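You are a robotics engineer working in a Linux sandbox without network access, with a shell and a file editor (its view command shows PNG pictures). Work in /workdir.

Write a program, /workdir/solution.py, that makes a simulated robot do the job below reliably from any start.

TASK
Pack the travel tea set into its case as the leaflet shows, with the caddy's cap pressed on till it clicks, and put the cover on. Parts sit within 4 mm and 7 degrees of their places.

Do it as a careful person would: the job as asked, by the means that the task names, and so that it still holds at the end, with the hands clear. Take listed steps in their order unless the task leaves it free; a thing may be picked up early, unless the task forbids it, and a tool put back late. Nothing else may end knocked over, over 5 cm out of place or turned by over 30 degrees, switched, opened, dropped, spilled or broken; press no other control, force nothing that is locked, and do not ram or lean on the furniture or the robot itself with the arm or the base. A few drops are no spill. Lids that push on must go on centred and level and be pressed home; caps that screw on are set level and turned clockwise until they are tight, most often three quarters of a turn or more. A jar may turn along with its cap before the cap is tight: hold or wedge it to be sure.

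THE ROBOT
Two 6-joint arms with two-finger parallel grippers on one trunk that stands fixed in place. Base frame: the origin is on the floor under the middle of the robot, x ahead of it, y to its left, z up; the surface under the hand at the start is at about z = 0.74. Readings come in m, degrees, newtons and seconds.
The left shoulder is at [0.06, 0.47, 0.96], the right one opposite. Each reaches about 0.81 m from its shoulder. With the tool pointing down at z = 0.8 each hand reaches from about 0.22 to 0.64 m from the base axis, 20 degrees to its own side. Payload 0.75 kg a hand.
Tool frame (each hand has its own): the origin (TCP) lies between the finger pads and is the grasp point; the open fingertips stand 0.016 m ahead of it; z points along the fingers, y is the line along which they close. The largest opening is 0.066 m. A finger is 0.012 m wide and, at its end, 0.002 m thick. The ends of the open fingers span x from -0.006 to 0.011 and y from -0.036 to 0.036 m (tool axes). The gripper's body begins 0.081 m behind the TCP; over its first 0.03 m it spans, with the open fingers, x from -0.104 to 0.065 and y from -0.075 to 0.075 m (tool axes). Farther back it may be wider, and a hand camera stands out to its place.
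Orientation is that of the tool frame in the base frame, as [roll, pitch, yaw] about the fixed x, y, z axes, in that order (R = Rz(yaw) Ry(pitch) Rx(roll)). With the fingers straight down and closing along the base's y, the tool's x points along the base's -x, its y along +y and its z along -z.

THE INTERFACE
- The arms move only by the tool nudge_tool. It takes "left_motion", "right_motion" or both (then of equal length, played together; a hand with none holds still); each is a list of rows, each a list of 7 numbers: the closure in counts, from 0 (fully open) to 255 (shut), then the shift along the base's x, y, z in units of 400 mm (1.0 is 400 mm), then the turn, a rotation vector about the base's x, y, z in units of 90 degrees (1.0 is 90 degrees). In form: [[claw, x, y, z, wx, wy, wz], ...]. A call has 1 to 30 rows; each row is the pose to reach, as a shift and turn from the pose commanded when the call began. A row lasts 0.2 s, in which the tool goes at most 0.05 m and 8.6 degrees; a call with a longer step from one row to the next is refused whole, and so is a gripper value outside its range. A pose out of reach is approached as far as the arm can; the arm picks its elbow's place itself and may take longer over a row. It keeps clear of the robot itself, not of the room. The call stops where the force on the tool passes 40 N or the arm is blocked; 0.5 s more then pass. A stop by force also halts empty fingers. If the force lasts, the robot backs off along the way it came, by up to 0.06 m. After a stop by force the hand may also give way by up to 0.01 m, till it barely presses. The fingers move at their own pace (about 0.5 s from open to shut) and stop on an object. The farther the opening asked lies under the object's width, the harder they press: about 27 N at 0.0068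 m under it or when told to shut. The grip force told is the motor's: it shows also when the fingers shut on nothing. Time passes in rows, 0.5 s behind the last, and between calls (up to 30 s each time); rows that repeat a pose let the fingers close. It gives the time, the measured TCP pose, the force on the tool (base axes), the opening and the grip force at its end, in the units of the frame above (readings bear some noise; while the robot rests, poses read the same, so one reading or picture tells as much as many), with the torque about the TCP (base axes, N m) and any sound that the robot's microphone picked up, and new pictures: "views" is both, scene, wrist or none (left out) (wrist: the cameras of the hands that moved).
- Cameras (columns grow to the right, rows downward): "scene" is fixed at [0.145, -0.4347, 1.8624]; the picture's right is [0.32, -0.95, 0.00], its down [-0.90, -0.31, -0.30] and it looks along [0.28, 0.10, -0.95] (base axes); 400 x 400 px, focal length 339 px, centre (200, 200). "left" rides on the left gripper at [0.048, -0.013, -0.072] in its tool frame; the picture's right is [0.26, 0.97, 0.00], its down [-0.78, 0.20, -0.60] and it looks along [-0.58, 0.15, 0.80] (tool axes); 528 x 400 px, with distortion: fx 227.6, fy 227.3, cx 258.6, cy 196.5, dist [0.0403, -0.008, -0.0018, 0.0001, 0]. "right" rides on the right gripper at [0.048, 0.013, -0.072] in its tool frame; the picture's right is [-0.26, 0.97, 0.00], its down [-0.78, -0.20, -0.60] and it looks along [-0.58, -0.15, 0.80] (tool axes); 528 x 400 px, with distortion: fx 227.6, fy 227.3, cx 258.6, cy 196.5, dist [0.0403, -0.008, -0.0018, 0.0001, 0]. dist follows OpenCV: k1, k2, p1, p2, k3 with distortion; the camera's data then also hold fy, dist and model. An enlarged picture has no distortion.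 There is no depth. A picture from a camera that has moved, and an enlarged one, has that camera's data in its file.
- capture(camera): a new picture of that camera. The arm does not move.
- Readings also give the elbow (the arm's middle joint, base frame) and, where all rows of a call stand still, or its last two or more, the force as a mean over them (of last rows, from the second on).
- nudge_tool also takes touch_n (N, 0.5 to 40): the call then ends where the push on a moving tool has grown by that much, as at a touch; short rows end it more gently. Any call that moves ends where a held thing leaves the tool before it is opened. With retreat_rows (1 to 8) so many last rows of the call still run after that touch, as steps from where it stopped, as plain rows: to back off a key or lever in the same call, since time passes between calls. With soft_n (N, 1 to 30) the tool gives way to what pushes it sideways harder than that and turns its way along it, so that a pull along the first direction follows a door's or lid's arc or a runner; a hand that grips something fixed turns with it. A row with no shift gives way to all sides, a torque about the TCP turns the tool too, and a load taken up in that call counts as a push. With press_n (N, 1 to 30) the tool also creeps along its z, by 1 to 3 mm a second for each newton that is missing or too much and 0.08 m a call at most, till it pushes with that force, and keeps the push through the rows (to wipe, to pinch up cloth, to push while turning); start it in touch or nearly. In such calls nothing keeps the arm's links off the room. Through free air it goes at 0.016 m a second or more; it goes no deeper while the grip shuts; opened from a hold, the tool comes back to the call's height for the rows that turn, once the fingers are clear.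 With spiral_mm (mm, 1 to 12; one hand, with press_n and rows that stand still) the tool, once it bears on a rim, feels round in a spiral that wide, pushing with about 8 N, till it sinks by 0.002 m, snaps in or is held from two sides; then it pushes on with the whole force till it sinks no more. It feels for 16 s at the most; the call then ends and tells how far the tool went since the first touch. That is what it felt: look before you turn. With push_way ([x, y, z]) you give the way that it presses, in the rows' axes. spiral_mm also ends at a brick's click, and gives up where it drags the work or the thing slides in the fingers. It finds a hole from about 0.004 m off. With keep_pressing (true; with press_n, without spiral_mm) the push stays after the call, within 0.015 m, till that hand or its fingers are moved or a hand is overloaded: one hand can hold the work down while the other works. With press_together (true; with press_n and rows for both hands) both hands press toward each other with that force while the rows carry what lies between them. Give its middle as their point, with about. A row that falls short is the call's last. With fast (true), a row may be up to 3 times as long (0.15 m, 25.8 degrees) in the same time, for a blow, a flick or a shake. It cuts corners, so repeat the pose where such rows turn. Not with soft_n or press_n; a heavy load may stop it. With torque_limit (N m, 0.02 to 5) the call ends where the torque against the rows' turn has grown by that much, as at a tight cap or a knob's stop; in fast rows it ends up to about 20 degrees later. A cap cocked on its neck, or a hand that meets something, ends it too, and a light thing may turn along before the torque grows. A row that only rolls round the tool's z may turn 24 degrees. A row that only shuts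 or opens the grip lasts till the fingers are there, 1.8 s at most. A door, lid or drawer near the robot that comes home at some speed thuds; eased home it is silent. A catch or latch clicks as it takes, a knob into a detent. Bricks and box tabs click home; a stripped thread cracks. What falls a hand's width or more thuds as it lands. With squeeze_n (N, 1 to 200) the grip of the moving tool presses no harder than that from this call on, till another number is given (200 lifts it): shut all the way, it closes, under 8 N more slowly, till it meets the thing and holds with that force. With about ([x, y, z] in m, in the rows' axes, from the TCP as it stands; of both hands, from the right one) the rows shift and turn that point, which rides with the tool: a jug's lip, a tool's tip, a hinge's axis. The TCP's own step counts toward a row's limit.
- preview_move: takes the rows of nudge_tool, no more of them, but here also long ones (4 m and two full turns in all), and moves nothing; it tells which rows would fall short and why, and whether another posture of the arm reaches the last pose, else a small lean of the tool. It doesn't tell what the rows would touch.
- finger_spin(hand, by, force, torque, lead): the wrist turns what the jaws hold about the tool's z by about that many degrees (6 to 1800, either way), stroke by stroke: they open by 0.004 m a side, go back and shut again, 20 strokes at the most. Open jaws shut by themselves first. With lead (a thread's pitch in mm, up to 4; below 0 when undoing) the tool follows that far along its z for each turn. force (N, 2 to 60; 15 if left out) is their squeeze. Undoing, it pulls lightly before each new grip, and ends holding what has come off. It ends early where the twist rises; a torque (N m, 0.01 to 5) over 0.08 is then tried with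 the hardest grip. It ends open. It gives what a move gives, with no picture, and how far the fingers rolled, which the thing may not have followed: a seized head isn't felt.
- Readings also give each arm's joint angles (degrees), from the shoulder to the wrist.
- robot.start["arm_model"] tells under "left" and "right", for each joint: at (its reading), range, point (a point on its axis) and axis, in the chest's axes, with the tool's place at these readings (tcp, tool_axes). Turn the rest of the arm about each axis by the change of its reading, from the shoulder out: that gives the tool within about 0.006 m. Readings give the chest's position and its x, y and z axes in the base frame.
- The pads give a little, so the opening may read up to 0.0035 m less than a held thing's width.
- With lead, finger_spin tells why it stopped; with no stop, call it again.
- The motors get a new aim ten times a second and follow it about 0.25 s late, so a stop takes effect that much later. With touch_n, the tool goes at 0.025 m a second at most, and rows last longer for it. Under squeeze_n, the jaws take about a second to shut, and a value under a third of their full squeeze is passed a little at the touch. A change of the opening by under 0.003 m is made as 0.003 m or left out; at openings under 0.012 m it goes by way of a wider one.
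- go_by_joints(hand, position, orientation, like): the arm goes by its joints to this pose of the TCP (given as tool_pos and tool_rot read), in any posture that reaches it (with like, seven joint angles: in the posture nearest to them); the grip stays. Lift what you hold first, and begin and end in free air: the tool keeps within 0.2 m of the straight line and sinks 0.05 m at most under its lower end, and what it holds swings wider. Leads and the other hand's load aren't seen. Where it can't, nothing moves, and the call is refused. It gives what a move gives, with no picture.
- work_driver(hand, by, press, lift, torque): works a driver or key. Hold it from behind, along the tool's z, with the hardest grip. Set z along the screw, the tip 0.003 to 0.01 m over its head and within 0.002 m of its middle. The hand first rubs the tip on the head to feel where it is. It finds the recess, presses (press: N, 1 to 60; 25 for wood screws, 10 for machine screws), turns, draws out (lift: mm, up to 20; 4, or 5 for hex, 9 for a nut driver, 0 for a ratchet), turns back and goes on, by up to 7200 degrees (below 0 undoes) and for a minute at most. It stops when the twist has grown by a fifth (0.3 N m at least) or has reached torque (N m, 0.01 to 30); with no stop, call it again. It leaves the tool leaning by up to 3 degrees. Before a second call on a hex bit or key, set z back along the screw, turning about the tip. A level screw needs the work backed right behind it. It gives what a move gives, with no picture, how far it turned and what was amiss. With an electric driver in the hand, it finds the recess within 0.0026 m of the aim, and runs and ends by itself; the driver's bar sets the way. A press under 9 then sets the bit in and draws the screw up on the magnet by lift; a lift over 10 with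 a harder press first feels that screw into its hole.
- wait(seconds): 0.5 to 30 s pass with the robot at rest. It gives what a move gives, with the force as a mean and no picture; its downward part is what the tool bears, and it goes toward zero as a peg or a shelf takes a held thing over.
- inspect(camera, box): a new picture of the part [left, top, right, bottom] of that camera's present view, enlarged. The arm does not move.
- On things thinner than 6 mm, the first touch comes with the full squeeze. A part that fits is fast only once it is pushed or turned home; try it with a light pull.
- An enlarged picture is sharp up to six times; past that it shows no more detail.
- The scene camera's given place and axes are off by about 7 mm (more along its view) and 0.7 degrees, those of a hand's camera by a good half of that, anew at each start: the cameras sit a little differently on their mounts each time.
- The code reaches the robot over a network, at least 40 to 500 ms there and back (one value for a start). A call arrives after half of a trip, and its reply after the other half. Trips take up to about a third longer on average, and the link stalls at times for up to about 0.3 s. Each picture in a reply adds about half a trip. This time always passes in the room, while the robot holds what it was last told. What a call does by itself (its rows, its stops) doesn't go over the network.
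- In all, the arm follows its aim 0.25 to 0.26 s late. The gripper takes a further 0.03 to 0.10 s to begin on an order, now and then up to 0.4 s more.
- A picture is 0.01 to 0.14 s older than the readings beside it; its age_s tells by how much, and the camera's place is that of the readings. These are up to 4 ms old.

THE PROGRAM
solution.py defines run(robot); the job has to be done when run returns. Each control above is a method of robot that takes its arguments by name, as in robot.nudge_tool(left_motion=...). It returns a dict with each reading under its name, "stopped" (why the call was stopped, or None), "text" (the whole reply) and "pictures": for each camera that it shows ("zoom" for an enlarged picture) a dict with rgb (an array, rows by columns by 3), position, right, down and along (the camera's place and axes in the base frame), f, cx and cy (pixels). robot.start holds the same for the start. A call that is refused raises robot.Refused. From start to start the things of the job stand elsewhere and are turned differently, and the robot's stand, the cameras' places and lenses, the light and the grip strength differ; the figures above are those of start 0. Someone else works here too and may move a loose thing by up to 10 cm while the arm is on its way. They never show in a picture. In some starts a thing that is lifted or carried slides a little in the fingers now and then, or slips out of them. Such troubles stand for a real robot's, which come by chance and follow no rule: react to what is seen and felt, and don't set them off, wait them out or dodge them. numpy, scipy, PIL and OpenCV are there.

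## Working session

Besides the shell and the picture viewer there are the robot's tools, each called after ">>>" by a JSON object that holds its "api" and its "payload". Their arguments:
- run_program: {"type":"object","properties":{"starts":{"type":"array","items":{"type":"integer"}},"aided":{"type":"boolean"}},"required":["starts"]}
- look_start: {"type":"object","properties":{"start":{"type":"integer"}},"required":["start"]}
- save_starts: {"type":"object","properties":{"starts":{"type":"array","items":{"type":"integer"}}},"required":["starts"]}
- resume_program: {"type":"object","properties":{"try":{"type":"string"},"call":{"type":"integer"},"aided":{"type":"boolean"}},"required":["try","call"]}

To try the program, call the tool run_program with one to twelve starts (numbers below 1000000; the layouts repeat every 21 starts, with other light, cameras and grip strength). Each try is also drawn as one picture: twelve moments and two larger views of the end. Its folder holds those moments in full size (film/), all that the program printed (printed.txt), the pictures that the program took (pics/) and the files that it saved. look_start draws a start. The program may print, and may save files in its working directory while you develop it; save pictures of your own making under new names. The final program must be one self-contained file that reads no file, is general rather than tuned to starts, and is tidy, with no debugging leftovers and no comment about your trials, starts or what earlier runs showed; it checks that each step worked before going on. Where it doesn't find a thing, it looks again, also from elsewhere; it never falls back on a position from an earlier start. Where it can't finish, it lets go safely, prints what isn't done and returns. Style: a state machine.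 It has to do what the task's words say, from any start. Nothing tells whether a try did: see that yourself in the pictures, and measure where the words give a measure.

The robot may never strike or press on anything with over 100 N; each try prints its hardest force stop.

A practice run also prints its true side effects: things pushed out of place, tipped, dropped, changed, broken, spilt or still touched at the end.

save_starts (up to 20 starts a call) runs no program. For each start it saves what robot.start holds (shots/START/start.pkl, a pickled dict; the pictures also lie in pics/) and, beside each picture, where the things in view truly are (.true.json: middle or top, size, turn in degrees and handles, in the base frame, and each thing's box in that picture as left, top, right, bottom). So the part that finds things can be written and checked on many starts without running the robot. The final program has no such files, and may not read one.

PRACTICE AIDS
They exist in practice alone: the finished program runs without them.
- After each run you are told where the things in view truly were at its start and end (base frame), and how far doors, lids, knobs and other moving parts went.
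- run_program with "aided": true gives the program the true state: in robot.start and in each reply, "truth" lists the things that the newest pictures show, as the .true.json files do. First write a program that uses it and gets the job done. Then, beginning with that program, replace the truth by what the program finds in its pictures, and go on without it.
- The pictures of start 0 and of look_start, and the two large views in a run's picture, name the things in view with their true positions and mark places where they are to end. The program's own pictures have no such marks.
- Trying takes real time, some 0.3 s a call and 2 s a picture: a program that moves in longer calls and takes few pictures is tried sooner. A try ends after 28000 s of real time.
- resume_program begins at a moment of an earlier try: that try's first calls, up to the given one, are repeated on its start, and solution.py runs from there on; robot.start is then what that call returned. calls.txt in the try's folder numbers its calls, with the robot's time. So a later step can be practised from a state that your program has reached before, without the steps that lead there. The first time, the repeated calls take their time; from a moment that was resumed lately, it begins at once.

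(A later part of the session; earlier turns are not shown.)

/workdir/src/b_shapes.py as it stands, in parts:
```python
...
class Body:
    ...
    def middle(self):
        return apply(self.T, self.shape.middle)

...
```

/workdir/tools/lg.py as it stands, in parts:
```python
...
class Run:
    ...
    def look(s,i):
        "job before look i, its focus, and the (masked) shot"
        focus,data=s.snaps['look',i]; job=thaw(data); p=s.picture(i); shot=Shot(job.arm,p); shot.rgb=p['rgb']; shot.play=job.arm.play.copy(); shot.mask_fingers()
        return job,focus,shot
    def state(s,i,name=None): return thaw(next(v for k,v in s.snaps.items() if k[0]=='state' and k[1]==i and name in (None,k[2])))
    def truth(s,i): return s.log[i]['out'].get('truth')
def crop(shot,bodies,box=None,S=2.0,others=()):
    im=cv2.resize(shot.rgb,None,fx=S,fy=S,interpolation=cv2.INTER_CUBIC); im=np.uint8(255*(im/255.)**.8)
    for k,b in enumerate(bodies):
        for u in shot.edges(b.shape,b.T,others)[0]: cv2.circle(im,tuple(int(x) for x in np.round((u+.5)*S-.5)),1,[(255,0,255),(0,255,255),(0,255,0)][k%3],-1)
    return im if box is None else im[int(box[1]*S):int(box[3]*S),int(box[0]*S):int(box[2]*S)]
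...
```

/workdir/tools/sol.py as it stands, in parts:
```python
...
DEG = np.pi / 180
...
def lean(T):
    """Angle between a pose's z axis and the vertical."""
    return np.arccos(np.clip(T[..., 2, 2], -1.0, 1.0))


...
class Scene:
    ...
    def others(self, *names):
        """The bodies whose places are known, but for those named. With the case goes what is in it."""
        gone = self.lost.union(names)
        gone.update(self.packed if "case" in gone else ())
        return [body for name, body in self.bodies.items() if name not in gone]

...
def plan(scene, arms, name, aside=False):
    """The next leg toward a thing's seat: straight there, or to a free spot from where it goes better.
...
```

>>> {"api": "run_program", "payload": {"starts": [49,57,60,51,53,62,1,2,4,5,8,10], "aided": true}}

```text
start 49: the program ran to its end; ended at 1054 s after 454 calls; force stops 0; side effects: none; picture: runs/044_start49/film.png
truly, at the start (base frame, m): fitted tea case middle [0.475, -0.103, 0.753], turned 171.0 degrees; clay brewing pot middle [0.58, 0.27, 0.771], turned -90.0 degrees; sharing pitcher middle [0.679, 0.386, 0.77], turned -147.0 degrees; sealed travel caddy middle [0.58, 0.178, 0.779], turned -90.0 degrees; tasting cup middle [0.501, 0.146, 0.765], turned 47.0 degrees; tasting cup middle [0.42, 0.362, 0.765], turned -90.0 degrees; tasting cup middle [0.582, 0.111, 0.757], turned -107.0 degrees; tasting cup middle [0.392, 0.294, 0.765], turned 103.0 degrees; steel infuser middle [0.671, 0.292, 0.758], turned -163.0 degrees; clay pot lid middle [0.494, 0.337, 0.761], turned 145.0 degrees; bamboo tea scoop middle [0.34, 0.32, 0.755], turned -90.0 degrees; bamboo case cover middle [0.475, -0.45, 0.8], turned -117.0 degrees; travel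 caddy cap middle [0.508, 0.227, 0.756], turned -98.0 degrees; tea ware board middle [0.46, 0.27, 0.744], turned -90.0 degrees; checked towel middle [0.394, 0.6, 0.762], its own corners [[0.302, 0.699, 0.771], [0.302, 0.493, 0.774], [0.489, 0.506, 0.746], [0.5, 0.717, 0.746]], 36% lying open
truly, at the end (base frame, m): fitted tea case middle [0.475, -0.103, 0.753], turned 171.0 degrees; clay brewing pot middle [0.58, 0.269, 0.771], turned -92.0 degrees; sharing pitcher middle [0.463, -0.147, 0.78], turned 115.0 degrees; sealed travel caddy middle [0.376, -0.135, 0.781], turned -65.0 degrees; tasting cup middle [0.501, 0.146, 0.765], turned 47.0 degrees; tasting cup middle [0.512, -0.084, 0.767], turned -116.0 degrees; tasting cup middle [0.582, 0.111, 0.757], turned -107.0 degrees; tasting cup middle [0.377, -0.064, 0.767], turned 111.0 degrees; steel infuser middle [0.671, 0.292, 0.758], turned -163.0 degrees; clay pot lid middle [0.494, 0.337, 0.761], turned 145.0 degrees; bamboo tea scoop middle [0.34, 0.32, 0.755], turned -90.0 degrees; bamboo case cover middle [0.475, -0.45, 0.8], turned -117.0 degrees; travel caddy cap middle [0.508, 0.227, 0.756], turned -98.0 degrees; checked towel middle [0.394, 0.6, 0.762], its own corners [[0.302, 0.699, 0.771], [0.302, 0.493, 0.774], [0.489, 0.506, 0.746], [0.5, 0.717, 0.746]], 36% lying open; bamboo washing basket middle [0.5, 0.6, 0.777], turned -90.0 degrees; red t-shirt middle [0.599, 0.608, 0.783], its own corners (two of the hem, then the upper outer ends) [[0.518, 0.619, 0.747], [0.607, 0.634, 0.746], [0.618, 0.507, 0.746], [0.545, 0.683, 0.747]], the middle of its top edge [0.687, 0.547, 0.747], 16% lying open
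451 finish pitcher w=64.7 f=[ 6.8  6.1 -5.7]
END calls=455 t=1054 cpu=207 wall=1332 left: ['scoop', 'green cup', 'white cup', 'pot', 'cap', 'infuser', 'lid', 'cover'] {'black cup': 3, 'blocked': 5, ('search', 'black cup'): 4, 'blue cup': 3, ('search', 'blue cup'): 2, 'caddy': 3, ('search', 'cad

start 57: the program ran to its end; ended at 845 s after 376 calls; force stops 0; side effects: none; picture: runs/044_start57/film.png
truly, at the start (base frame, m): fitted tea case middle [0.491, -0.148, 0.753], turned -85.0 degrees; clay brewing pot middle [0.677, 0.278, 0.763], turned -23.0 degrees; sharing pitcher middle [0.58, 0.262, 0.778], turned -90.0 degrees; sealed travel caddy middle [0.654, 0.199, 0.771], turned 0.0 degrees; tasting cup middle [0.42, 0.078, 0.765], turned -90.0 degrees; tasting cup middle [0.389, 0.245, 0.765], turned -173.0 degrees; tasting cup middle [0.347, 0.06, 0.765], turned 132.0 degrees; tasting cup middle [0.465, 0.175, 0.765], turned 50.0 degrees; steel infuser middle [0.5, 0.078, 0.766], turned -90.0 degrees; clay pot lid middle [0.5, 0.262, 0.761], turned -90.0 degrees; bamboo tea scoop middle [0.308, 0.245, 0.755], turned 108.0 degrees; bamboo case cover middle [0.498, -0.524, 0.8], turned -95.0 degrees; travel caddy cap middle [0.574, 0.141, 0.756], turned -177.0 degrees; tea ware board middle [0.46, 0.17, 0.744], turned -90.0 degrees; checked towel middle [0.394, 0.5, 0.762], its own corners [[0.302, 0.599, 0.771], [0.302, 0.393, 0.774], [0.489, 0.406, 0.746], [0.5, 0.617, 0.746]], 36% lying open; bamboo washing basket middle [0.5, 0.5, 0.777], turned -90.0 degrees
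truly, at the end (base frame, m): fitted tea case middle [0.491, -0.148, 0.753], turned -85.0 degrees; clay brewing pot middle [0.677, 0.278, 0.763], turned -23.0 degrees; sharing pitcher middle [0.538, -0.148, 0.78], turned 68.0 degrees; sealed travel caddy middle [0.546, -0.235, 0.781], turned -26.0 degrees; tasting cup middle [0.42, 0.078, 0.765], turned -90.0 degrees; tasting cup middle [0.463, -0.116, 0.767], turned 38.0 degrees; tasting cup middle [0.347, 0.06, 0.765], turned 132.0 degrees; tasting cup middle [0.476, -0.251, 0.767], turned 32.0 degrees; steel infuser middle [0.5, 0.078, 0.766], turned -90.0 degrees; clay pot lid middle [0.5, 0.262, 0.761], turned -90.0 degrees; bamboo tea scoop middle [0.308, 0.245, 0.755], turned 108.0 degrees; bamboo case cover middle [0.498, -0.524, 0.8], turned -95.0 degrees; travel caddy cap middle [0.574, 0.141, 0.756], turned -177.0 degrees; checked towel middle [0.394, 0.5, 0.762], its own corners [[0.302, 0.599, 0.771], [0.302, 0.393, 0.774], [0.489, 0.406, 0.746], [0.5, 0.617, 0.746]], 36% lying open; bamboo washing basket middle [0.5, 0.5, 0.777], turned -90.0 degrees
373 finish caddy w=57.4 f=[ 0.6  0.4 -5.3]
END calls=377 t=845 cpu=133 wall=1003 left: ['scoop', 'green cup', 'white cup', 'pot', 'cap', 'infuser', 'lid', 'cover'] {'blocked': 5, ('search', 'blue cup'): 2, 'black cup': 3, ('search', 'black cup'): 2, 'pitcher': 4, ('search', 'pitcher'): 4, ('s

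start 60: the program ran to its end; ended at 855 s after 356 calls; force stops 0; side effects: none; picture: runs/044_start60/film.png
truly, at the start (base frame, m): fitted tea case middle [0.49, -0.145, 0.753], turned -90.0 degrees; clay brewing pot middle [0.58, 0.17, 0.771], turned -90.0 degrees; sharing pitcher middle [0.635, 0.265, 0.775], turned -158.0 degrees; sealed travel caddy middle [0.672, 0.162, 0.771], turned 58.0 degrees; tasting cup middle [0.324, -0.004, 0.757], turned 51.0 degrees; tasting cup middle [0.42, 0.262, 0.765], turned -90.0 degrees; tasting cup middle [0.387, 0.076, 0.765], turned 16.0 degrees; tasting cup middle [0.397, 0.174, 0.765], turned 107.0 degrees; steel infuser middle [0.492, 0.092, 0.766], turned 120.0 degrees; clay pot lid middle [0.497, 0.245, 0.761], turned 28.0 degrees; bamboo tea scoop middle [0.303, 0.199, 0.755], turned 42.0 degrees; bamboo case cover middle [0.456, -0.489, 0.8], turned -47.0 degrees; travel caddy cap middle [0.5, 0.17, 0.756], turned -90.0 degrees; tea ware board middle [0.46, 0.17, 0.744], turned -90.0 degrees
truly, at the end (base frame, m): fitted tea case middle [0.49, -0.145, 0.753], turned -90.0 degrees; clay brewing pot middle [0.582, 0.172, 0.771], turned -91.0 degrees; sharing pitcher middle [0.538, -0.149, 0.78], turned 80.0 degrees; sealed travel caddy middle [0.537, -0.236, 0.781], turned 54.0 degrees; tasting cup middle [0.312, -0.009, 0.757], turned 61.0 degrees; tasting cup middle [0.467, -0.11, 0.768], turned 145.0 degrees; tasting cup middle [0.386, 0.078, 0.765], turned 8.0 degrees; tasting cup middle [0.467, -0.246, 0.767], turned -169.0 degrees; steel infuser middle [0.476, 0.077, 0.766], turned 127.0 degrees; clay pot lid middle [0.497, 0.245, 0.761], turned 28.0 degrees; bamboo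 tea scoop middle [0.303, 0.199, 0.755], turned 42.0 degrees; bamboo case cover middle [0.456, -0.489, 0.8], turned -47.0 degrees; travel caddy cap middle [0.499, 0.172, 0.756], turned -89.0 degrees; checked towel middle [0.394, 0.5, 0.762], its own corners [[0.302, 0.599, 0.771], [0.302, 0.393, 0.774], [0.489, 0.406, 0.746], [0.5, 0.617, 0.746]], 36% lying open; bamboo washing basket middle [0.5, 0.5, 0.777], turned -90.0 degrees
353 finish caddy w=57.5 f=[-1.8 -0.2 -6.4]
END calls=357 t=855 cpu=161 wall=1084 left: ['scoop', 'green cup', 'white cup', 'pot', 'cap', 'infuser', 'lid', 'cover'] {'blocked': 4, ('search', 'black cup'): 2, ('search', 'blue cup'): 2, 'pitcher': 3, ('search', 'pitcher'): 2, ('search', 'infuser

start 51: the program ran to its end; ended at 1101 s after 431 calls; force stops 0; side effects: none; picture: runs/044_start51/film.png
truly, at the start (base frame, m): fitted tea case middle [0.474, -0.21, 0.753], turned 76.0 degrees; clay brewing pot middle [0.58, 0.17, 0.771], turned -90.0 degrees; sharing pitcher middle [0.678, 0.205, 0.77], turned -24.0 degrees; sealed travel caddy middle [0.601, 0.093, 0.779], turned -128.0 degrees; tasting cup middle [0.42, 0.078, 0.765], turned -90.0 degrees; tasting cup middle [0.392, 0.244, 0.765], turned -59.0 degrees; tasting cup middle [0.348, 0.117, 0.765], turned -92.0 degrees; tasting cup middle [0.573, 0.261, 0.765], turned 8.0 degrees; steel infuser middle [0.499, 0.1, 0.766], turned -15.0 degrees; clay pot lid middle [0.5, 0.262, 0.761], turned -90.0 degrees; bamboo tea scoop middle [0.31, 0.233, 0.755], turned 111.0 degrees; bamboo case cover middle [0.482, -0.553, 0.8], turned 17.0 degrees; travel caddy cap middle [0.5, 0.17, 0.756], turned -90.0 degrees; tea ware board middle [0.46, 0.17, 0.744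], turned -90.0 degrees; checked towel middle [0.394, 0.5, 0.762], its own corners [[0.302, 0.599, 0.771], [0.302, 0.393, 0.774], [0.489, 0.406, 0.746], [0.5, 0.617, 0.746]], 36% lying open; bamboo washing basket middle [0.5, 0.5, 0.777], turned -90.0 degrees
truly, at the end (base frame, m): fitted tea case middle [0.474, -0.21, 0.753], turned 76.0 degrees; clay brewing pot middle [0.58, 0.17, 0.771], turned -90.0 degrees; sharing pitcher middle [0.181, -0.829, 0.027], turned -149.0 degrees; sealed travel caddy middle [0.452, -0.109, 0.781], turned -146.0 degrees; tasting cup middle [0.42, 0.078, 0.765], turned -90.0 degrees; tasting cup middle [0.488, -0.25, 0.767], turned 133.0 degrees; tasting cup middle [0.348, 0.117, 0.765], turned -93.0 degrees; tasting cup middle [0.524, -0.117, 0.767], turned 149.0 degrees; steel infuser middle [0.499, 0.1, 0.766], turned -15.0 degrees; clay pot lid middle [0.5, 0.262, 0.761], turned -90.0 degrees; bamboo tea scoop middle [0.31, 0.233, 0.755], turned 111.0 degrees; bamboo case cover middle [0.482, -0.553, 0.8], turned 17.0 degrees; travel caddy cap middle [0.5, 0.17, 0.756], turned -90.0 degrees; checked towel middle [0.394, 0.5, 0.762], its own corners [[0.302, 0.599, 0.771], [0.302, 0.393, 0.774], [0.489, 0.406, 0.746], [0.5, 0.617, 0.746]], 36% lying open; bamboo washing basket middle [0.5, 0.5, 0.777], turned -90.0 degrees
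429 finish pitcher w=65.5 f=[ 5.8  4.3 -0.6]
END calls=432 t=1101 cpu=310 wall=1383 left: ['scoop', 'green cup', 'white cup', 'pot', 'pitcher', 'cap', 'infuser', 'lid', 'cover'] {'blue cup': 4, ('search', 'blue cup'): 4, 'blocked': 4, 'black cup': 3, ('search', 'black cup'): 2, ('search', 'cadd

start 53: the program ran to its end; ended at 674 s after 263 calls; force stops 0; side effects: none; picture: runs/044_start53/film.png
truly, at the start (base frame, m): fitted tea case middle [0.524, -0.156, 0.753], turned -88.0 degrees; clay brewing pot middle [0.675, 0.198, 0.763], turned -104.0 degrees; sharing pitcher middle [0.638, 0.277, 0.774], turned -85.0 degrees; sealed travel caddy middle [0.58, 0.078, 0.779], turned -90.0 degrees; tasting cup middle [0.411, 0.087, 0.765], turned -85.0 degrees; tasting cup middle [0.42, 0.262, 0.765], turned -90.0 degrees; tasting cup middle [0.307, 0.012, 0.76], turned -14.0 degrees; tasting cup middle [0.42, 0.17, 0.765], turned -90.0 degrees; steel infuser middle [0.49, 0.071, 0.766], turned 167.0 degrees; clay pot lid middle [0.5, 0.262, 0.761], turned -90.0 degrees; bamboo tea scoop middle [0.303, 0.237, 0.755], turned -46.0 degrees; bamboo case cover middle [0.483, -0.489, 0.8], turned -98.0 degrees; travel caddy cap middle [0.5, 0.17, 0.756], turned -90.0 degrees; tea ware board middle [0.46, 0.17, 0.744], turned -90.0 degrees; checked towel middle [0.394, 0.5, 0.762], its own corners [[0.302, 0.599, 0.771], [0.302, 0.393, 0.774], [0.489, 0.406, 0.746], [0.5, 0.617, 0.746]], 36% lying open
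truly, at the end (base frame, m): fitted tea case middle [0.524, -0.156, 0.753], turned -88.0 degrees; clay brewing pot middle [0.675, 0.198, 0.763], turned -104.0 degrees; sharing pitcher middle [0.57, -0.159, 0.78], turned 159.0 degrees; sealed travel caddy middle [0.632, 0.015, 0.762], turned 102.0 degrees; tasting cup middle [0.408, 0.088, 0.765], turned -93.0 degrees; tasting cup middle [0.307, 0.012, 0.757], turned -23.0 degrees; tasting cup middle [0.503, -0.259, 0.767], turned -111.0 degrees; steel infuser middle [0.49, 0.075, 0.766], turned 159.0 degrees; clay pot lid middle [0.5, 0.262, 0.761], turned -90.0 degrees; bamboo tea scoop middle [0.303, 0.237, 0.755], turned -46.0 degrees; bamboo case cover middle [0.483, -0.489, 0.8], turned -98.0 degrees; travel caddy cap middle [0.5, 0.17, 0.756], turned -90.0 degrees; checked towel middle [0.394, 0.5, 0.762], its own corners [[0.302, 0.599, 0.771], [0.302, 0.393, 0.774], [0.489, 0.406, 0.746], [0.5, 0.617, 0.746]], 36% lying open; bamboo washing basket middle [0.5, 0.5, 0.777], turned -90.0 degrees
261 finish caddy w=64.2 f=[-17.5 -13.5  -1.9]
END calls=264 t=674 cpu=366 wall=1264 left: ['scoop', 'green cup', 'white cup', 'pot', 'caddy', 'cap', 'infuser', 'lid', 'cover'] {'blocked': 4, ('search', 'black cup'): 2, 'blue cup': 3, ('search', 'blue cup'): 4, 'room': 7, 'caddy': 7, ('search', '

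start 62: the program ran to its end; ended at 710 s after 303 calls; force stops 0; side effects: none; picture: runs/044_start62/film.png
truly, at the start (base frame, m): fitted tea case middle [0.499, -0.145, 0.753], turned -91.0 degrees; clay brewing pot middle [0.576, 0.074, 0.771], turned -100.0 degrees; sharing pitcher middle [0.591, 0.279, 0.778], turned -20.0 degrees; sealed travel caddy middle [0.677, 0.197, 0.771], turned -111.0 degrees; tasting cup middle [0.42, 0.078, 0.765], turned -90.0 degrees; tasting cup middle [0.42, 0.262, 0.765], turned -90.0 degrees; tasting cup middle [0.298, 0.015, 0.761], turned -68.0 degrees; tasting cup middle [0.42, 0.17, 0.765], turned -90.0 degrees; steel infuser middle [0.579, 0.191, 0.766], turned -144.0 degrees; clay pot lid middle [0.5, 0.262, 0.761], turned -90.0 degrees; bamboo tea scoop middle [0.317, 0.202, 0.755], turned 38.0 degrees; bamboo case cover middle [0.483, -0.548, 0.8], turned -139.0 degrees; travel caddy cap middle [0.5, 0.17, 0.756], turned -90.0 degrees; tea ware board middle [0.46, 0.17, 0.744], turned -90.0 degrees; checked towel middle [0.394, 0.5, 0.762], its own corners [[0.302, 0.599, 0.771], [0.302, 0.393, 0.774], [0.489, 0.406, 0.746], [0.5, 0.617, 0.746]], 36% lying open; bamboo washing basket middle [0.5, 0.5, 0.777], turned -90.0 degrees
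truly, at the end (base frame, m): fitted tea case middle [0.499, -0.145, 0.753], turned -91.0 degrees; clay brewing pot middle [0.576, 0.074, 0.771], turned -100.0 degrees; sharing pitcher middle [0.547, -0.152, 0.78], turned -49.0 degrees; sealed travel caddy middle [0.545, -0.237, 0.781], turned 117.0 degrees; tasting cup middle [0.42, 0.078, 0.765], turned -90.0 degrees; tasting cup middle [0.477, -0.111, 0.767], turned -132.0 degrees; tasting cup middle [0.297, 0.014, 0.761], turned -68.0 degrees; tasting cup middle [0.473, -0.247, 0.767], turned -120.0 degrees; steel infuser middle [0.579, 0.191, 0.766], turned -144.0 degrees; clay pot lid middle [0.5, 0.262, 0.761], turned -90.0 degrees; bamboo tea scoop middle [0.317, 0.202, 0.755], turned 38.0 degrees; bamboo case cover middle [0.483, -0.548, 0.8], turned -139.0 degrees; travel caddy cap middle [0.5, 0.17, 0.756], turned -90.0 degrees; checked towel middle [0.394, 0.5, 0.762], its own corners [[0.302, 0.599, 0.771], [0.302, 0.393, 0.774], [0.489, 0.406, 0.746], [0.5, 0.617, 0.746]], 36% lying open; bamboo washing basket middle [0.5, 0.5, 0.777], turned -90.0 degrees
300 finish caddy w=56.8 f=[ 9.2  5.1 -4.3]
END calls=304 t=710 cpu=133 wall=951 left: ['scoop', 'green cup', 'white cup', 'pot', 'cap', 'infuser', 'lid', 'cover'] {'blocked': 4, ('search', 'black cup'): 2, ('search', 'blue cup'): 2, 'pitcher': 3, ('search', 'pitcher'): 2, 'caddy': 3, ('search

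start 1: the program ran to its end; ended at 601 s after 324 calls; force stops 0; side effects: none; picture: runs/044_start1/film.png
truly, at the start (base frame, m): fitted tea case middle [0.495, -0.157, 0.753], turned -91.0 degrees; clay brewing pot middle [0.678, 0.139, 0.763], turned 75.0 degrees; sharing pitcher middle [0.58, 0.262, 0.778], turned -90.0 degrees; sealed travel caddy middle [0.675, 0.254, 0.771], turned 175.0 degrees; tasting cup middle [0.348, 0.188, 0.765], turned 116.0 degrees; tasting cup middle [0.42, 0.262, 0.765], turned -90.0 degrees; tasting cup middle [0.343, 0.006, 0.76], turned -150.0 degrees; tasting cup middle [0.499, 0.198, 0.765], turned -89.0 degrees; steel infuser middle [0.5, 0.078, 0.766], turned -90.0 degrees; clay pot lid middle [0.5, 0.262, 0.761], turned -90.0 degrees; bamboo tea scoop middle [0.314, 0.113, 0.755], turned 13.0 degrees; bamboo case cover middle [0.44, -0.528, 0.8], turned -120.0 degrees; travel caddy cap middle [0.564, 0.177, 0.756], turned 79.0 degrees; tea ware board middle [0.46, 0.17, 0.744], turned -90.0 degrees
truly, at the end (base frame, m): fitted tea case middle [0.495, -0.157, 0.753], turned -91.0 degrees; clay brewing pot middle [0.678, 0.139, 0.763], turned 75.0 degrees; sharing pitcher middle [0.541, -0.163, 0.78], turned 145.0 degrees; sealed travel caddy middle [0.54, -0.25, 0.781], turned 127.0 degrees; tasting cup middle [0.348, 0.188, 0.765], turned 116.0 degrees; tasting cup middle [0.472, -0.123, 0.767], turned -113.0 degrees; tasting cup middle [0.343, 0.006, 0.76], turned -150.0 degrees; tasting cup middle [0.47, -0.258, 0.767], turned -59.0 degrees; steel infuser middle [0.5, 0.078, 0.766], turned -90.0 degrees; clay pot lid middle [0.5, 0.264, 0.761], turned -89.0 degrees; bamboo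 tea scoop middle [0.314, 0.113, 0.755], turned 13.0 degrees; bamboo case cover middle [0.44, -0.528, 0.8], turned -120.0 degrees; checked towel middle [0.394, 0.5, 0.762], its own corners [[0.302, 0.599, 0.771], [0.302, 0.393, 0.774], [0.489, 0.406, 0.746], [0.5, 0.617, 0.746]], 36% lying open; bamboo washing basket middle [0.5, 0.5, 0.777], turned -90.0 degrees
321 finish caddy w=56.6 f=[10.3  5.  -4.1]
END calls=325 t=601 cpu=92 wall=773 left: ['scoop', 'green cup', 'white cup', 'pot', 'cap', 'infuser', 'lid', 'cover'] {'blocked': 4, ('search', 'black cup'): 2, ('search', 'lid'): 2, ('search', 'blue cup'): 2, 'pitcher': 3, ('search', 'pitcher'): 2,

start 2: the program ran to its end; ended at 596 s after 320 calls; force stops 0; side effects: none; picture: runs/044_start2/film.png
truly, at the start (base frame, m): fitted tea case middle [0.48, -0.354, 0.753], turned -86.0 degrees; clay brewing pot middle [0.58, -0.03, 0.771], turned -90.0 degrees; sharing pitcher middle [0.652, -0.014, 0.77], turned -96.0 degrees; sealed travel caddy middle [0.58, -0.122, 0.779], turned -90.0 degrees; tasting cup middle [0.292, -0.198, 0.757], turned -115.0 degrees; tasting cup middle [0.404, 0.052, 0.765], turned 140.0 degrees; tasting cup middle [0.34, -0.122, 0.765], turned -90.0 degrees; tasting cup middle [0.42, -0.03, 0.765], turned -90.0 degrees; steel infuser middle [0.585, 0.069, 0.766], turned -144.0 degrees; clay pot lid middle [0.5, 0.062, 0.761], turned -90.0 degrees; bamboo tea scoop middle [0.34, 0.02, 0.755], turned -90.0 degrees; bamboo case cover middle [0.451, -0.704, 0.8], turned -54.0 degrees; travel caddy cap middle [0.5, -0.03, 0.756], turned -90.0 degrees; tea ware board middle [0.46, -0.03, 0.744], turned -90.0 degrees; checked towel middle [0.394, 0.3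, 0.762], its own corners [[0.302, 0.399, 0.771], [0.302, 0.193, 0.774], [0.489, 0.206, 0.746], [0.5, 0.417, 0.746]], 36% lying open; bamboo washing basket middle [0.5, 0.3, 0.777], turned -90.0 degrees
truly, at the end (base frame, m): fitted tea case middle [0.48, -0.354, 0.753], turned -86.0 degrees; clay brewing pot middle [0.58, -0.03, 0.771], turned -90.0 degrees; sharing pitcher middle [0.528, -0.354, 0.78], turned 158.0 degrees; sealed travel caddy middle [0.533, -0.441, 0.781], turned -171.0 degrees; tasting cup middle [0.292, -0.198, 0.757], turned -115.0 degrees; tasting cup middle [0.454, -0.32, 0.767], turned 1.0 degrees; tasting cup middle [0.34, -0.122, 0.765], turned -90.0 degrees; tasting cup middle [0.462, -0.457, 0.767], turned -48.0 degrees; steel infuser middle [0.585, 0.069, 0.766], turned -144.0 degrees; clay pot lid middle [0.5, 0.062, 0.761], turned -90.0 degrees; bamboo tea scoop middle [0.34, 0.02, 0.755], turned -90.0 degrees; bamboo case cover middle [0.451, -0.704, 0.8], turned -54.0 degrees; travel caddy cap middle [0.5, -0.03, 0.756], turned -90.0 degrees
318 finish pitcher w=64.6 f=[-0.7 -0.8 -5.8]
END calls=321 t=596 cpu=83 wall=788 left: ['scoop', 'green cup', 'white cup', 'pot', 'cap', 'infuser', 'lid', 'cover'] {'blocked': 4, ('search', 'black cup'): 2, 'blue cup': 3, ('search', 'blue cup'): 2, ('search', 'caddy'): 2, ('divert', 'caddy'): 2

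start 4: the program ran to its end; ended at 1039 s after 406 calls; force stops 0; side effects: none; picture: runs/044_start4/film.png
truly, at the start (base frame, m): fitted tea case middle [0.508, -0.169, 0.753], turned -88.0 degrees; clay brewing pot middle [0.595, 0.181, 0.771], turned 164.0 degrees; sharing pitcher middle [0.58, 0.262, 0.778], turned -90.0 degrees; sealed travel caddy middle [0.676, 0.256, 0.771], turned -121.0 degrees; tasting cup middle [0.413, 0.091, 0.765], turned 30.0 degrees; tasting cup middle [0.42, 0.262, 0.765], turned -90.0 degrees; tasting cup middle [0.304, 0.042, 0.765], turned -174.0 degrees; tasting cup middle [0.42, 0.17, 0.765], turned -90.0 degrees; steel infuser middle [0.583, 0.083, 0.766], turned -166.0 degrees; clay pot lid middle [0.5, 0.262, 0.761], turned -90.0 degrees; bamboo tea scoop middle [0.347, 0.194, 0.755], turned -97.0 degrees; bamboo case cover middle [0.451, -0.509, 0.8], turned 42.0 degrees; travel caddy cap middle [0.5, 0.17, 0.756], turned -90.0 degrees; tea ware board middle [0.46, 0.17, 0.744], turned -90.0 degrees; checked towel middle [0.394, 0.5, 0.762], its own corners [[0.302, 0.599, 0.771], [0.302, 0.393, 0.774], [0.489, 0.406, 0.746], [0.5, 0.617, 0.746]], 36% lying open; bamboo washing basket middle [0.5, 0.5, 0.777], turned -90.0 degrees
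truly, at the end (base frame, m): fitted tea case middle [0.508, -0.169, 0.753], turned -88.0 degrees; clay brewing pot middle [0.595, 0.181, 0.771], turned 164.0 degrees; sharing pitcher middle [0.557, -0.172, 0.78], turned 8.0 degrees; sealed travel caddy middle [0.558, -0.259, 0.781], turned 153.0 degrees; tasting cup middle [0.483, -0.136, 0.767], turned -139.0 degrees; tasting cup middle [0.487, -0.273, 0.767], turned -66.0 degrees; steel infuser middle [0.583, 0.083, 0.766], turned -166.0 degrees; bamboo tea scoop middle [0.347, 0.194, 0.755], turned -97.0 degrees; bamboo case cover middle [0.451, -0.509, 0.8], turned 42.0 degrees; checked towel middle [0.394, 0.5, 0.762], its own corners [[0.302, 0.599, 0.771], [0.302, 0.393, 0.774], [0.489, 0.406, 0.746], [0.5, 0.617, 0.746]], 36% lying open; bamboo washing basket middle [0.5, 0.5, 0.777], turned -90.0 degrees
403 finish caddy w=57.4 f=[ 0.3  0.2 -5.5]
END calls=407 t=1038 cpu=204 wall=1300 left: ['scoop', 'green cup', 'white cup', 'pot', 'cap', 'infuser', 'lid', 'cover'] {'blocked': 4, ('search', 'blue cup'): 2, ('search', 'black cup'): 2, ('divert', 'black cup'): 1, 'pitcher': 3, ('search', 'pitc

start 5: the program ran to its end; ended at 617 s after 284 calls; force stops 0; side effects: none; picture: runs/044_start5/film.png
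truly, at the start (base frame, m): fitted tea case middle [0.465, -0.171, 0.753], turned 0.0 degrees; clay brewing pot middle [0.669, 0.265, 0.763], turned -90.0 degrees; sharing pitcher middle [0.666, 0.175, 0.77], turned -61.0 degrees; sealed travel caddy middle [0.58, 0.078, 0.779], turned -90.0 degrees; tasting cup middle [0.42, 0.078, 0.765], turned -90.0 degrees; tasting cup middle [0.42, 0.262, 0.765], turned -90.0 degrees; tasting cup middle [0.275, 0.101, 0.76], turned 110.0 degrees; tasting cup middle [0.463, 0.167, 0.765], turned 8.0 degrees; steel infuser middle [0.5, 0.078, 0.766], turned -90.0 degrees; clay pot lid middle [0.5, 0.262, 0.761], turned -90.0 degrees; bamboo tea scoop middle [0.36, 0.175, 0.755], turned 146.0 degrees; bamboo case cover middle [0.437, -0.543, 0.8], turned -52.0 degrees; travel caddy cap middle [0.569, 0.141, 0.756], turned -93.0 degrees; tea ware board middle [0.46, 0.17, 0.744], turned -90.0 degrees; checked towel middle [0.394, 0.5, 0.762], its own corners [[0.302, 0.599, 0.771], [0.302, 0.393, 0.774], [0.489, 0.406, 0.746], [0.5, 0.617, 0.746]], 36% lying open; bamboo washing basket middle [0.5, 0.5, 0.777], turned -90.0 degrees
truly, at the end (base frame, m): fitted tea case middle [0.465, -0.171, 0.753], turned 0.0 degrees; clay brewing pot middle [0.669, 0.265, 0.763], turned -90.0 degrees; sharing pitcher middle [0.472, -0.125, 0.78], turned 143.0 degrees; sealed travel caddy middle [0.558, -0.124, 0.781], turned -34.0 degrees; tasting cup middle [0.42, 0.078, 0.765], turned -90.0 degrees; tasting cup middle [0.431, -0.194, 0.767], turned -88.0 degrees; tasting cup middle [0.275, 0.101, 0.76], turned 110.0 degrees; tasting cup middle [0.566, -0.197, 0.767], turned -69.0 degrees; steel infuser middle [0.5, 0.078, 0.766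], turned -90.0 degrees; bamboo tea scoop middle [0.363, 0.18, 0.755], turned 151.0 degrees; bamboo case cover middle [0.437, -0.543, 0.8], turned -52.0 degrees; travel caddy cap middle [0.569, 0.141, 0.756], turned -93.0 degrees; checked towel middle [0.394, 0.5, 0.762], its own corners [[0.302, 0.599, 0.771], [0.302, 0.393, 0.774], [0.489, 0.406, 0.746], [0.5, 0.617, 0.746]], 36% lying open; bamboo washing basket middle [0.5, 0.5, 0.777], turned -90.0 degrees
281 finish pitcher w=64.8 f=[-0.4 -0.4 -6.6]
END calls=285 t=617 cpu=109 wall=817 left: ['scoop', 'green cup', 'white cup', 'pot', 'cap', 'infuser', 'lid', 'cover'] {'blocked': 4, ('search', 'blue cup'): 2, ('search', 'black cup'): 2, ('search', 'caddy'): 2, ('search', 'pitcher'): 2}

start 8: the program ran to its end; ended at 530 s after 176 calls; force stops 0; side effects: none; picture: runs/044_start8/film.png
truly, at the start (base frame, m): fitted tea case middle [0.504, -0.164, 0.753], turned -90.0 degrees; clay brewing pot middle [0.58, 0.17, 0.771], turned -90.0 degrees; sharing pitcher middle [0.676, 0.252, 0.77], turned 112.0 degrees; sealed travel caddy middle [0.664, 0.147, 0.771], turned -158.0 degrees; tasting cup middle [0.472, 0.076, 0.765], turned -153.0 degrees; tasting cup middle [0.42, 0.262, 0.765], turned -90.0 degrees; tasting cup middle [0.316, 0.102, 0.765], turned -65.0 degrees; tasting cup middle [0.4, 0.193, 0.765], turned -91.0 degrees; steel infuser middle [0.55, 0.078, 0.766], turned -20.0 degrees; clay pot lid middle [0.533, 0.266, 0.761], turned -39.0 degrees; bamboo tea scoop middle [0.34, 0.22, 0.755], turned -90.0 degrees; bamboo case cover middle [0.537, -0.52, 0.8], turned -160.0 degrees; travel caddy cap middle [0.464, 0.157, 0.756], turned 94.0 degrees; tea ware board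 middle [0.46, 0.17, 0.744], turned -90.0 degrees; checked towel middle [0.394, 0.5, 0.762], its own corners [[0.302, 0.599, 0.771], [0.302, 0.393, 0.774], [0.489, 0.406, 0.746], [0.5, 0.617, 0.746]], 36% lying open; bamboo washing basket middle [0.5, 0.5, 0.777], turned -90.0 degrees
truly, at the end (base frame, m): fitted tea case middle [0.504, -0.164, 0.753], turned -90.0 degrees; clay brewing pot middle [0.58, 0.17, 0.771], turned -90.0 degrees; sharing pitcher middle [0.676, 0.252, 0.77], turned 112.0 degrees; sealed travel caddy middle [0.664, 0.147, 0.771], turned -158.0 degrees; tasting cup middle [0.472, 0.076, 0.765], turned -153.0 degrees; tasting cup middle [0.369, 0.085, 0.768], turned -96.0 degrees; tasting cup middle [0.313, 0.103, 0.765], turned -64.0 degrees; tasting cup middle [0.481, -0.264, 0.767], turned 11.0 degrees; steel infuser middle [0.55, 0.078, 0.766], turned -20.0 degrees; clay pot lid middle [0.533, 0.266, 0.761], turned -39.0 degrees; bamboo tea scoop middle [0.34, 0.22, 0.755], turned -90.0 degrees; bamboo case cover middle [0.537, -0.52, 0.8], turned -160.0 degrees; travel caddy cap middle [0.464, 0.157, 0.756], turned 94.0 degrees; checked towel middle [0.394, 0.5, 0.762], its own corners [[0.302, 0.599, 0.771], [0.302, 0.393, 0.774], [0.489, 0.406, 0.746], [0.5, 0.617, 0.746]], 36% lying open; bamboo washing basket middle [0.5, 0.5, 0.777], turned -90.0 degrees
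174 finish blue cup w=66.0 f=[-11.4  -5.7  -1.2]
END calls=177 t=530 cpu=303 wall=1111 left: ['scoop', 'green cup', 'blue cup', 'white cup', 'pot', 'pitcher', 'caddy', 'cap', 'infuser', 'lid', 'cover'] {'blocked': 2, ('search', 'black cup'): 2, 'blue cup': 6, ('search', 'blue cup'): 6, 'room': 5}

start 10: the program ran to its end; ended at 1114 s after 440 calls; force stops 0; side effects: none; picture: runs/044_start10/film.png
truly, at the start (base frame, m): fitted tea case middle [0.514, -0.263, 0.753], turned -84.0 degrees; clay brewing pot middle [0.576, 0.065, 0.771], turned -90.0 degrees; sharing pitcher middle [0.637, 0.148, 0.774], turned -148.0 degrees; sealed travel caddy middle [0.523, -0.017, 0.779], turned -176.0 degrees; tasting cup middle [0.416, 0.011, 0.765], turned 163.0 degrees; tasting cup middle [0.417, 0.158, 0.765], turned -90.0 degrees; tasting cup middle [0.315, -0.072, 0.765], turned -145.0 degrees; tasting cup middle [0.39, 0.088, 0.765], turned -83.0 degrees; steel infuser middle [0.664, 0.066, 0.758], turned -171.0 degrees; clay pot lid middle [0.497, 0.158, 0.761], turned -90.0 degrees; bamboo tea scoop middle [0.337, 0.117, 0.755], turned -90.0 degrees; bamboo case cover middle [0.48, -0.651, 0.8], turned 170.0 degrees; travel caddy cap middle [0.496, 0.066, 0.756], turned -90.0 degrees; tea ware board middle [0.456, 0.066, 0.744], turned -90.0 degrees
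truly, at the end (base frame, m): fitted tea case middle [0.514, -0.263, 0.753], turned -84.0 degrees; clay brewing pot middle [0.623, 0.005, 0.776], turned 145.0 degrees; sharing pitcher middle [0.658, -0.02, 0.766], turned -113.0 degrees; sealed travel caddy middle [0.572, -0.349, 0.781], turned -179.0 degrees; tasting cup middle [0.416, 0.011, 0.765], turned 162.0 degrees; tasting cup middle [0.487, -0.232, 0.767], turned 149.0 degrees; tasting cup middle [0.315, -0.072, 0.765], turned -145.0 degrees; tasting cup middle [0.502, -0.368, 0.767], turned -134.0 degrees; steel infuser middle [0.666, 0.067, 0.758], turned -168.0 degrees; clay pot lid middle [0.497, 0.158, 0.761], turned -90.0 degrees; bamboo tea scoop middle [0.337, 0.117, 0.755], turned -90.0 degrees; bamboo case cover middle [0.48, -0.651, 0.8], turned 170.0 degrees; travel caddy cap middle [0.496, 0.066, 0.756], turned -90.0 degrees; checked towel middle [0.394, 0.4, 0.762], its own corners [[0.302, 0.499, 0.771], [0.302, 0.293, 0.774], [0.489, 0.306, 0.746], [0.5, 0.517, 0.746]], 36% lying open
438 finish pitcher w=66.0 f=[9.9 7.3 1.3]
END calls=441 t=1114 cpu=277 wall=1369 left: ['scoop', 'green cup', 'white cup', 'pot', 'pitcher', 'cap', 'infuser', 'lid', 'cover'] {'blocked': 4, ('search', 'black cup'): 2, 'blue cup': 3, ('search', 'blue cup'): 2, 'caddy': 4, ('search', 'caddy'):
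```

```bash
cd /workdir; for s in 51 53 8 10; do echo "######## $s"; grep -v "^   look .*[0-9] seen LOST {[^}]*} *$" runs/044_start$s/trace.txt | grep -E "DROP|^==|search|make_room|END|UNSEEN|Held" | cut -c1-170 | tail -n 32; done
```

```text
######## 51
== blue cup left cost 3.0 tilt 0/0 [0.31, -0.015, 0.74] t=74 cpu=41 wall=215
   look 47: 9 seen LOST {'blue cup'} | blue cup UNSEEN [-42.1  63.6  -0.5] tilt 0/0 
47 search blue cup w=62.9 f=[ 0.8 -0.7  3.3]
== blue cup left cost 3.0 tilt 0/0 [0.31, -0.015, 0.74] t=141 cpu=45 wall=257
   DROP 71 blue cup way let go at [0.338, 0.023, 0.852] tilt 55 -> []
Held up: injected
72 search blue cup w=0.0 f=[-8.6  6.5  2.2]
== blue cup right cost 3.6 tilt 31/33 seat t=196 cpu=64 wall=340
== blue cup right cost 4.2 tilt 33/33 seat t=227 cpu=67 wall=368
== black cup left cost 3.1 tilt 0/0 [0.31, -0.015, 0.74] t=278 cpu=72 wall=424
   DROP 137 black cup lift let go at [0.576, 0.26, 0.855] tilt 59 -> []
Held up: injected
138 search black cup w=0.0 f=[-6.8  6.3  1.7]
== black cup left cost 13.7 tilt 32/27 [0.31, -0.0, 0.754] t=336 cpu=108 wall=570
== black cup right cost 4.1 tilt 32/40 seat t=404 cpu=112 wall=626
== caddy left cost 1.7 tilt 33/33 seat t=461 cpu=114 wall=680
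   DROP 224 caddy way let go at [0.482, -0.067, 0.863] tilt 34 -> [([0.481, -0.03, 0.762], 90)]
Held up: injected
225 search caddy w=0.0 f=[ 1.  -0.8  0.9]
== caddy right cost 10.5 tilt 36/55 seat t=539 cpu=150 wall=837
== pitcher left cost 2.9 tilt 26/26 [0.34, -0.015, 0.74] t=615 cpu=153 wall=898
   DROP 286 pitcher way let go at [0.373, 0.008, 0.863] tilt 39 -> [([0.433, -0.581, 0.027], 92)]
Held up: injected
287 search pitcher w=0.0 f=[ 0.8 -1.5  0.5]
297 search pitcher w=65.5 f=[ -9.9 -10.4  -2.3]
337 search pitcher w=65.5 f=[9.6 7.4 0.5]
344 search pitcher w=65.5 f=[-10.4 -12.2  -2.5]
383 search pitcher w=65.5 f=[8.3 5.4 0.5]
390 search pitcher w=65.5 f=[ -9.8 -10.   -0.6]
END calls=432 t=1101 cpu=310 wall=1383 left: ['scoop', 'green cup', 'white cup', 'pot', 'pitcher', 'cap', 'infuser', 'lid', 'cover'] {'blue cup': 4, ('search', 'blue cup'
######## 53
== black cup left cost 3.2 tilt 9/9 [0.31, -0.09, 0.74] t=70 cpu=37 wall=186
   DROP 59 black cup way let go at [0.367, 0.04, 0.851] tilt 43 -> []
Held up: injected
60 search black cup w=0.0 f=[-4.5  3.8 -0.4]
== black cup right cost 0.2 tilt 9/9 seat t=155 cpu=42 wall=256
== blue cup left cost 3.4 tilt 9/9 [0.31, -0.09, 0.74] t=210 cpu=45 wall=313
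   DROP 120 blue cup way let go at [0.323, -0.056, 0.848] tilt 29 -> []
Held up: injected
121 search blue cup w=0.0 f=[  6.8 -10.8  -3.7]
128 make_room blue cup w=66.0 f=[-1.4  8.4  0.4]
128 search blue cup w=66.0 f=[-1.4  8.4  0.4]
== blue cup right cost 2.7 tilt 22/40 seat t=319 cpu=127 wall=549
== caddy left cost 2.3 tilt 18/18 [0.37, -0.015, 0.74] t=378 cpu=132 wall=619
   DROP 188 caddy way let go at [0.518, 0.05, 0.867] tilt 37 -> [([0.632, 0.015, 0.762], 90)]
Held up: injected
189 search caddy w=0.0 f=[-7.8 13.1  0.1]
== pitcher left cost 2.5 tilt 11/26 [0.37, -0.03, 0.74] t=438 cpu=184 wall=791
   DROP 214 pitcher way let go at [0.425, 0.031, 0.864] tilt 40 -> [([0.411, 0.041, 0.778], 0)]
Held up: injected
215 search pitcher w=0.0 f=[-5.8 11.2  1.3]
== pitcher right cost -0.3 tilt 9/9 seat t=511 cpu=187 wall=850
256 make_room caddy w=64.2 f=[19.  11.7 -2.1]
256 make_room caddy w=64.2 f=[19.  11.7 -2.1]
256 search caddy w=64.2 f=[19.  11.7 -2.1]
259 make_room caddy w=64.2 f=[-16.7 -14.3  -2.2]
259 make_room caddy w=64.2 f=[-16.7 -14.3  -2.2]
259 search caddy w=64.2 f=[-16.7 -14.3  -2.2]
261 make_room caddy w=64.2 f=[-17.5 -13.5  -1.9]
261 make_room caddy w=64.2 f=[-17.5 -13.5  -1.9]
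END calls=264 t=674 cpu=366 wall=1264 left: ['scoop', 'green cup', 'white cup', 'pot', 'caddy', 'cap', 'infuser', 'lid', 'cover'] {'blocked': 4, ('search', 'black cup'): 
######## 8
== black cup left cost 3.0 tilt 0/0 [0.31, -0.015, 0.74] t=82 cpu=34 wall=182
   DROP 57 black cup way let go at [0.352, 0.09, 0.849] tilt 49 -> []
Held up: injected
58 search black cup w=0.0 f=[ 1.7 -1.8  3. ]
== black cup right cost 3.3 tilt 33/33 seat t=172 cpu=42 wall=267
== blue cup left cost 3.0 tilt 0/0 [0.31, -0.015, 0.74] t=238 cpu=45 wall=329
   DROP 114 blue cup way let go at [0.353, 0.1, 0.85] tilt 54 -> []
Held up: injected
115 search blue cup w=0.0 f=[ 1.4 -4.3  1. ]
123 search blue cup w=65.8 f=[-4.1  9.  -0.5]
160 make_room blue cup w=66.0 f=[10.   7.7  0.9]
160 search blue cup w=66.0 f=[10.   7.7  0.9]
167 make_room blue cup w=66.0 f=[-14.4  -7.5  -1.6]
167 make_room blue cup w=66.0 f=[-14.4  -7.5  -1.6]
167 search blue cup w=66.0 f=[-14.4  -7.5  -1.6]
174 make_room blue cup w=66.0 f=[-11.4  -5.7  -1.2]
174 make_room blue cup w=66.0 f=[-11.4  -5.7  -1.2]
END calls=177 t=530 cpu=303 wall=1111 left: ['scoop', 'green cup', 'blue cup', 'white cup', 'pot', 'pitcher', 'caddy', 'cap', 'infuser', 'lid', 'cover'] {'blocked': 2, ('
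######## 10
== black cup right cost 0.9 tilt 18/18 seat t=80 cpu=36 wall=236
   DROP 58 black cup way let go at [0.492, -0.32, 0.851] tilt 41 -> []
Held up: injected
59 search black cup w=0.0 f=[8.6 3.5 0.3]
== black cup right cost 0.0 tilt 0/0 seat t=166 cpu=40 wall=298
== blue cup left cost 3.0 tilt 0/0 [0.34, 0.0, 0.748] t=210 cpu=44 wall=348
   DROP 114 blue cup goal let go at [0.339, -0.001, 0.85] tilt 44 -> []
Held up: injected
115 search blue cup w=0.0 f=[-4.2 17.2  1.1]
== blue cup left cost 7.2 tilt 34/33 [0.31, -0.18, 0.74] t=269 cpu=64 wall=434
== blue cup right cost 0.0 tilt 0/0 seat t=326 cpu=66 wall=488
== caddy right cost 0.2 tilt 18/18 seat t=386 cpu=71 wall=554
   DROP 194 caddy way let go at [0.563, -0.281, 0.865] tilt 42 -> [([0.547, -0.173, 0.779], 112)]
Held up: injected
195 search caddy w=0.0 f=[-1.6 -2.9  2. ]
== caddy right cost 13.9 tilt 1/20 [0.318, -0.022, 0.771] t=440 cpu=94 wall=678
== caddy left cost 10.7 tilt 39/52 [0.505, -0.03, 0.748] t=499 cpu=108 wall=757
== caddy right cost -0.1 tilt 18/18 seat t=568 cpu=110 wall=813
== pitcher left cost 4.0 tilt 21/33 [0.505, -0.03, 0.748] t=632 cpu=113 wall=867
   DROP 303 pitcher way let go at [0.568, 0.06, 0.867] tilt 39 -> [([0.658, -0.02, 0.766], 92)]
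Held up: injected
304 search pitcher w=0.0 f=[-9.5 11.9  1. ]
311 search pitcher w=66.0 f=[-10.9  17.3  -1.8]
348 search pitcher w=66.0 f=[9.4 8.1 1.3]
357 search pitcher w=66.0 f=[-2.5  5.2  0.5]
393 search pitcher w=66.0 f=[9.2 6.7 0. ]
402 search pitcher w=66.0 f=[-3.   6.3  0.1]
438 make_room pitcher w=66.0 f=[9.9 7.3 1.3]
END calls=441 t=1114 cpu=277 wall=1369 left: ['scoop', 'green cup', 'white cup', 'pot', 'pitcher', 'cap', 'infuser', 'lid', 'cover'] {'blocked': 4, ('search', 'black cup'
```

```bash
cd /workdir/tools; export OMP_NUM_THREADS=1; cat > b4.py <<'EOF'
from lg import *
R=Run('044_start8')
j=R.state(167,'make_room'); S=j.scene
print(j.name,j.tries,S.lost,S.packed.keys(),S.edge)
for n,b in S.bodies.items(): print(n,b.middle.round(3),round(lean(b.T)/DEG),b.T[:3,2])
for n in ('blue cup','white cup','green cup','cap'):
    t=time.time(); g=plan(S,j.arms,n,aside=True); print(n,g and (g.cost,g.arm.hand,g.goal[:3,3]),time.time()-t)
looks=[k[1] for k in R.snaps if k[0]=='look' and 160<k[1]<=167]
print([ (t['centre'],t['tilt']) for t in R.truth(looks[-1]) if 'cup' in t['name']])
ims=[]
for i in looks:
    s=R.look(i)[2]; ims.append(crop(s,[S.bodies['blue cup']],None,1.0,S.others('blue cup')))
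cv2.imwrite('../out/m1.png',np.hstack(ims)[...,::-1])
EOF
python b4.py
```

```text
blue cup Counter({'blue cup': 4, ('search', 'blue cup'): 4, 'black cup': 2, 'blocked': 2, ('search', 'black cup'): 2, 'room': 2, 'survey': 1}) set() dict_keys(['black cup']) 0.2540000000000001
case [ 0.51 -0.16  0.75] 0 [ 0. -0.  1.]
board [0.46 0.18 0.74] 0 [0. 0. 1.]
cover [ 0.54 -0.51  0.8 ] 0 [-0. -0.  1.]
basket [0.5  0.5  0.81] 0 [0. 0. 1.]
leaflet [ 0.74 -0.14  0.87] 0 [0. 0. 1.]
pitcher [0.68 0.26 0.77] 0 [-0.01 -0.    1.  ]
cap [0.47 0.16 0.76] 0 [-0. -0.  1.]
white cup [0.32 0.11 0.77] 0 [0. 0. 1.]
lid [0.53 0.27 0.76] 0 [-0.  0.  1.]
pot [0.58 0.18 0.77] 0 [-0.  0.  1.]
scoop [0.34 0.22 0.76] 0 [ 0.   -0.01  1.  ]
black cup [ 0.49 -0.26  0.77] 0 [ 0. -0.  1.]
green cup [0.47 0.08 0.77] 0 [-0.  0.  1.]
blue cup [ 0.48 -0.12  0.76] 169 [-0.19  0.   -0.98]
infuser [0.55 0.08 0.77] 0 [-0.  0.  1.]
caddy [0.67 0.15 0.77] 0 [ 0. -0.  1.]
blue cup None 15.859629154205322
white cup (np.float64(3.045722562159136), 'left', array([ 0.31, -0.01,  0.74])) 0.534088134765625
green cup (np.float64(3.0456036957831767), 'left', array([ 0.31, -0.01,  0.74])) 0.5590908527374268
cap (np.float64(3.12377795281605), 'left', array([ 0.31, -0.01,  0.74])) 1.4310410022735596
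[([0.472, 0.076, 0.765], 0), ([0.369, 0.085, 0.768], 64), ([0.313, 0.103, 0.765], 0), ([0.481, -0.264, 0.767], 1)]
```

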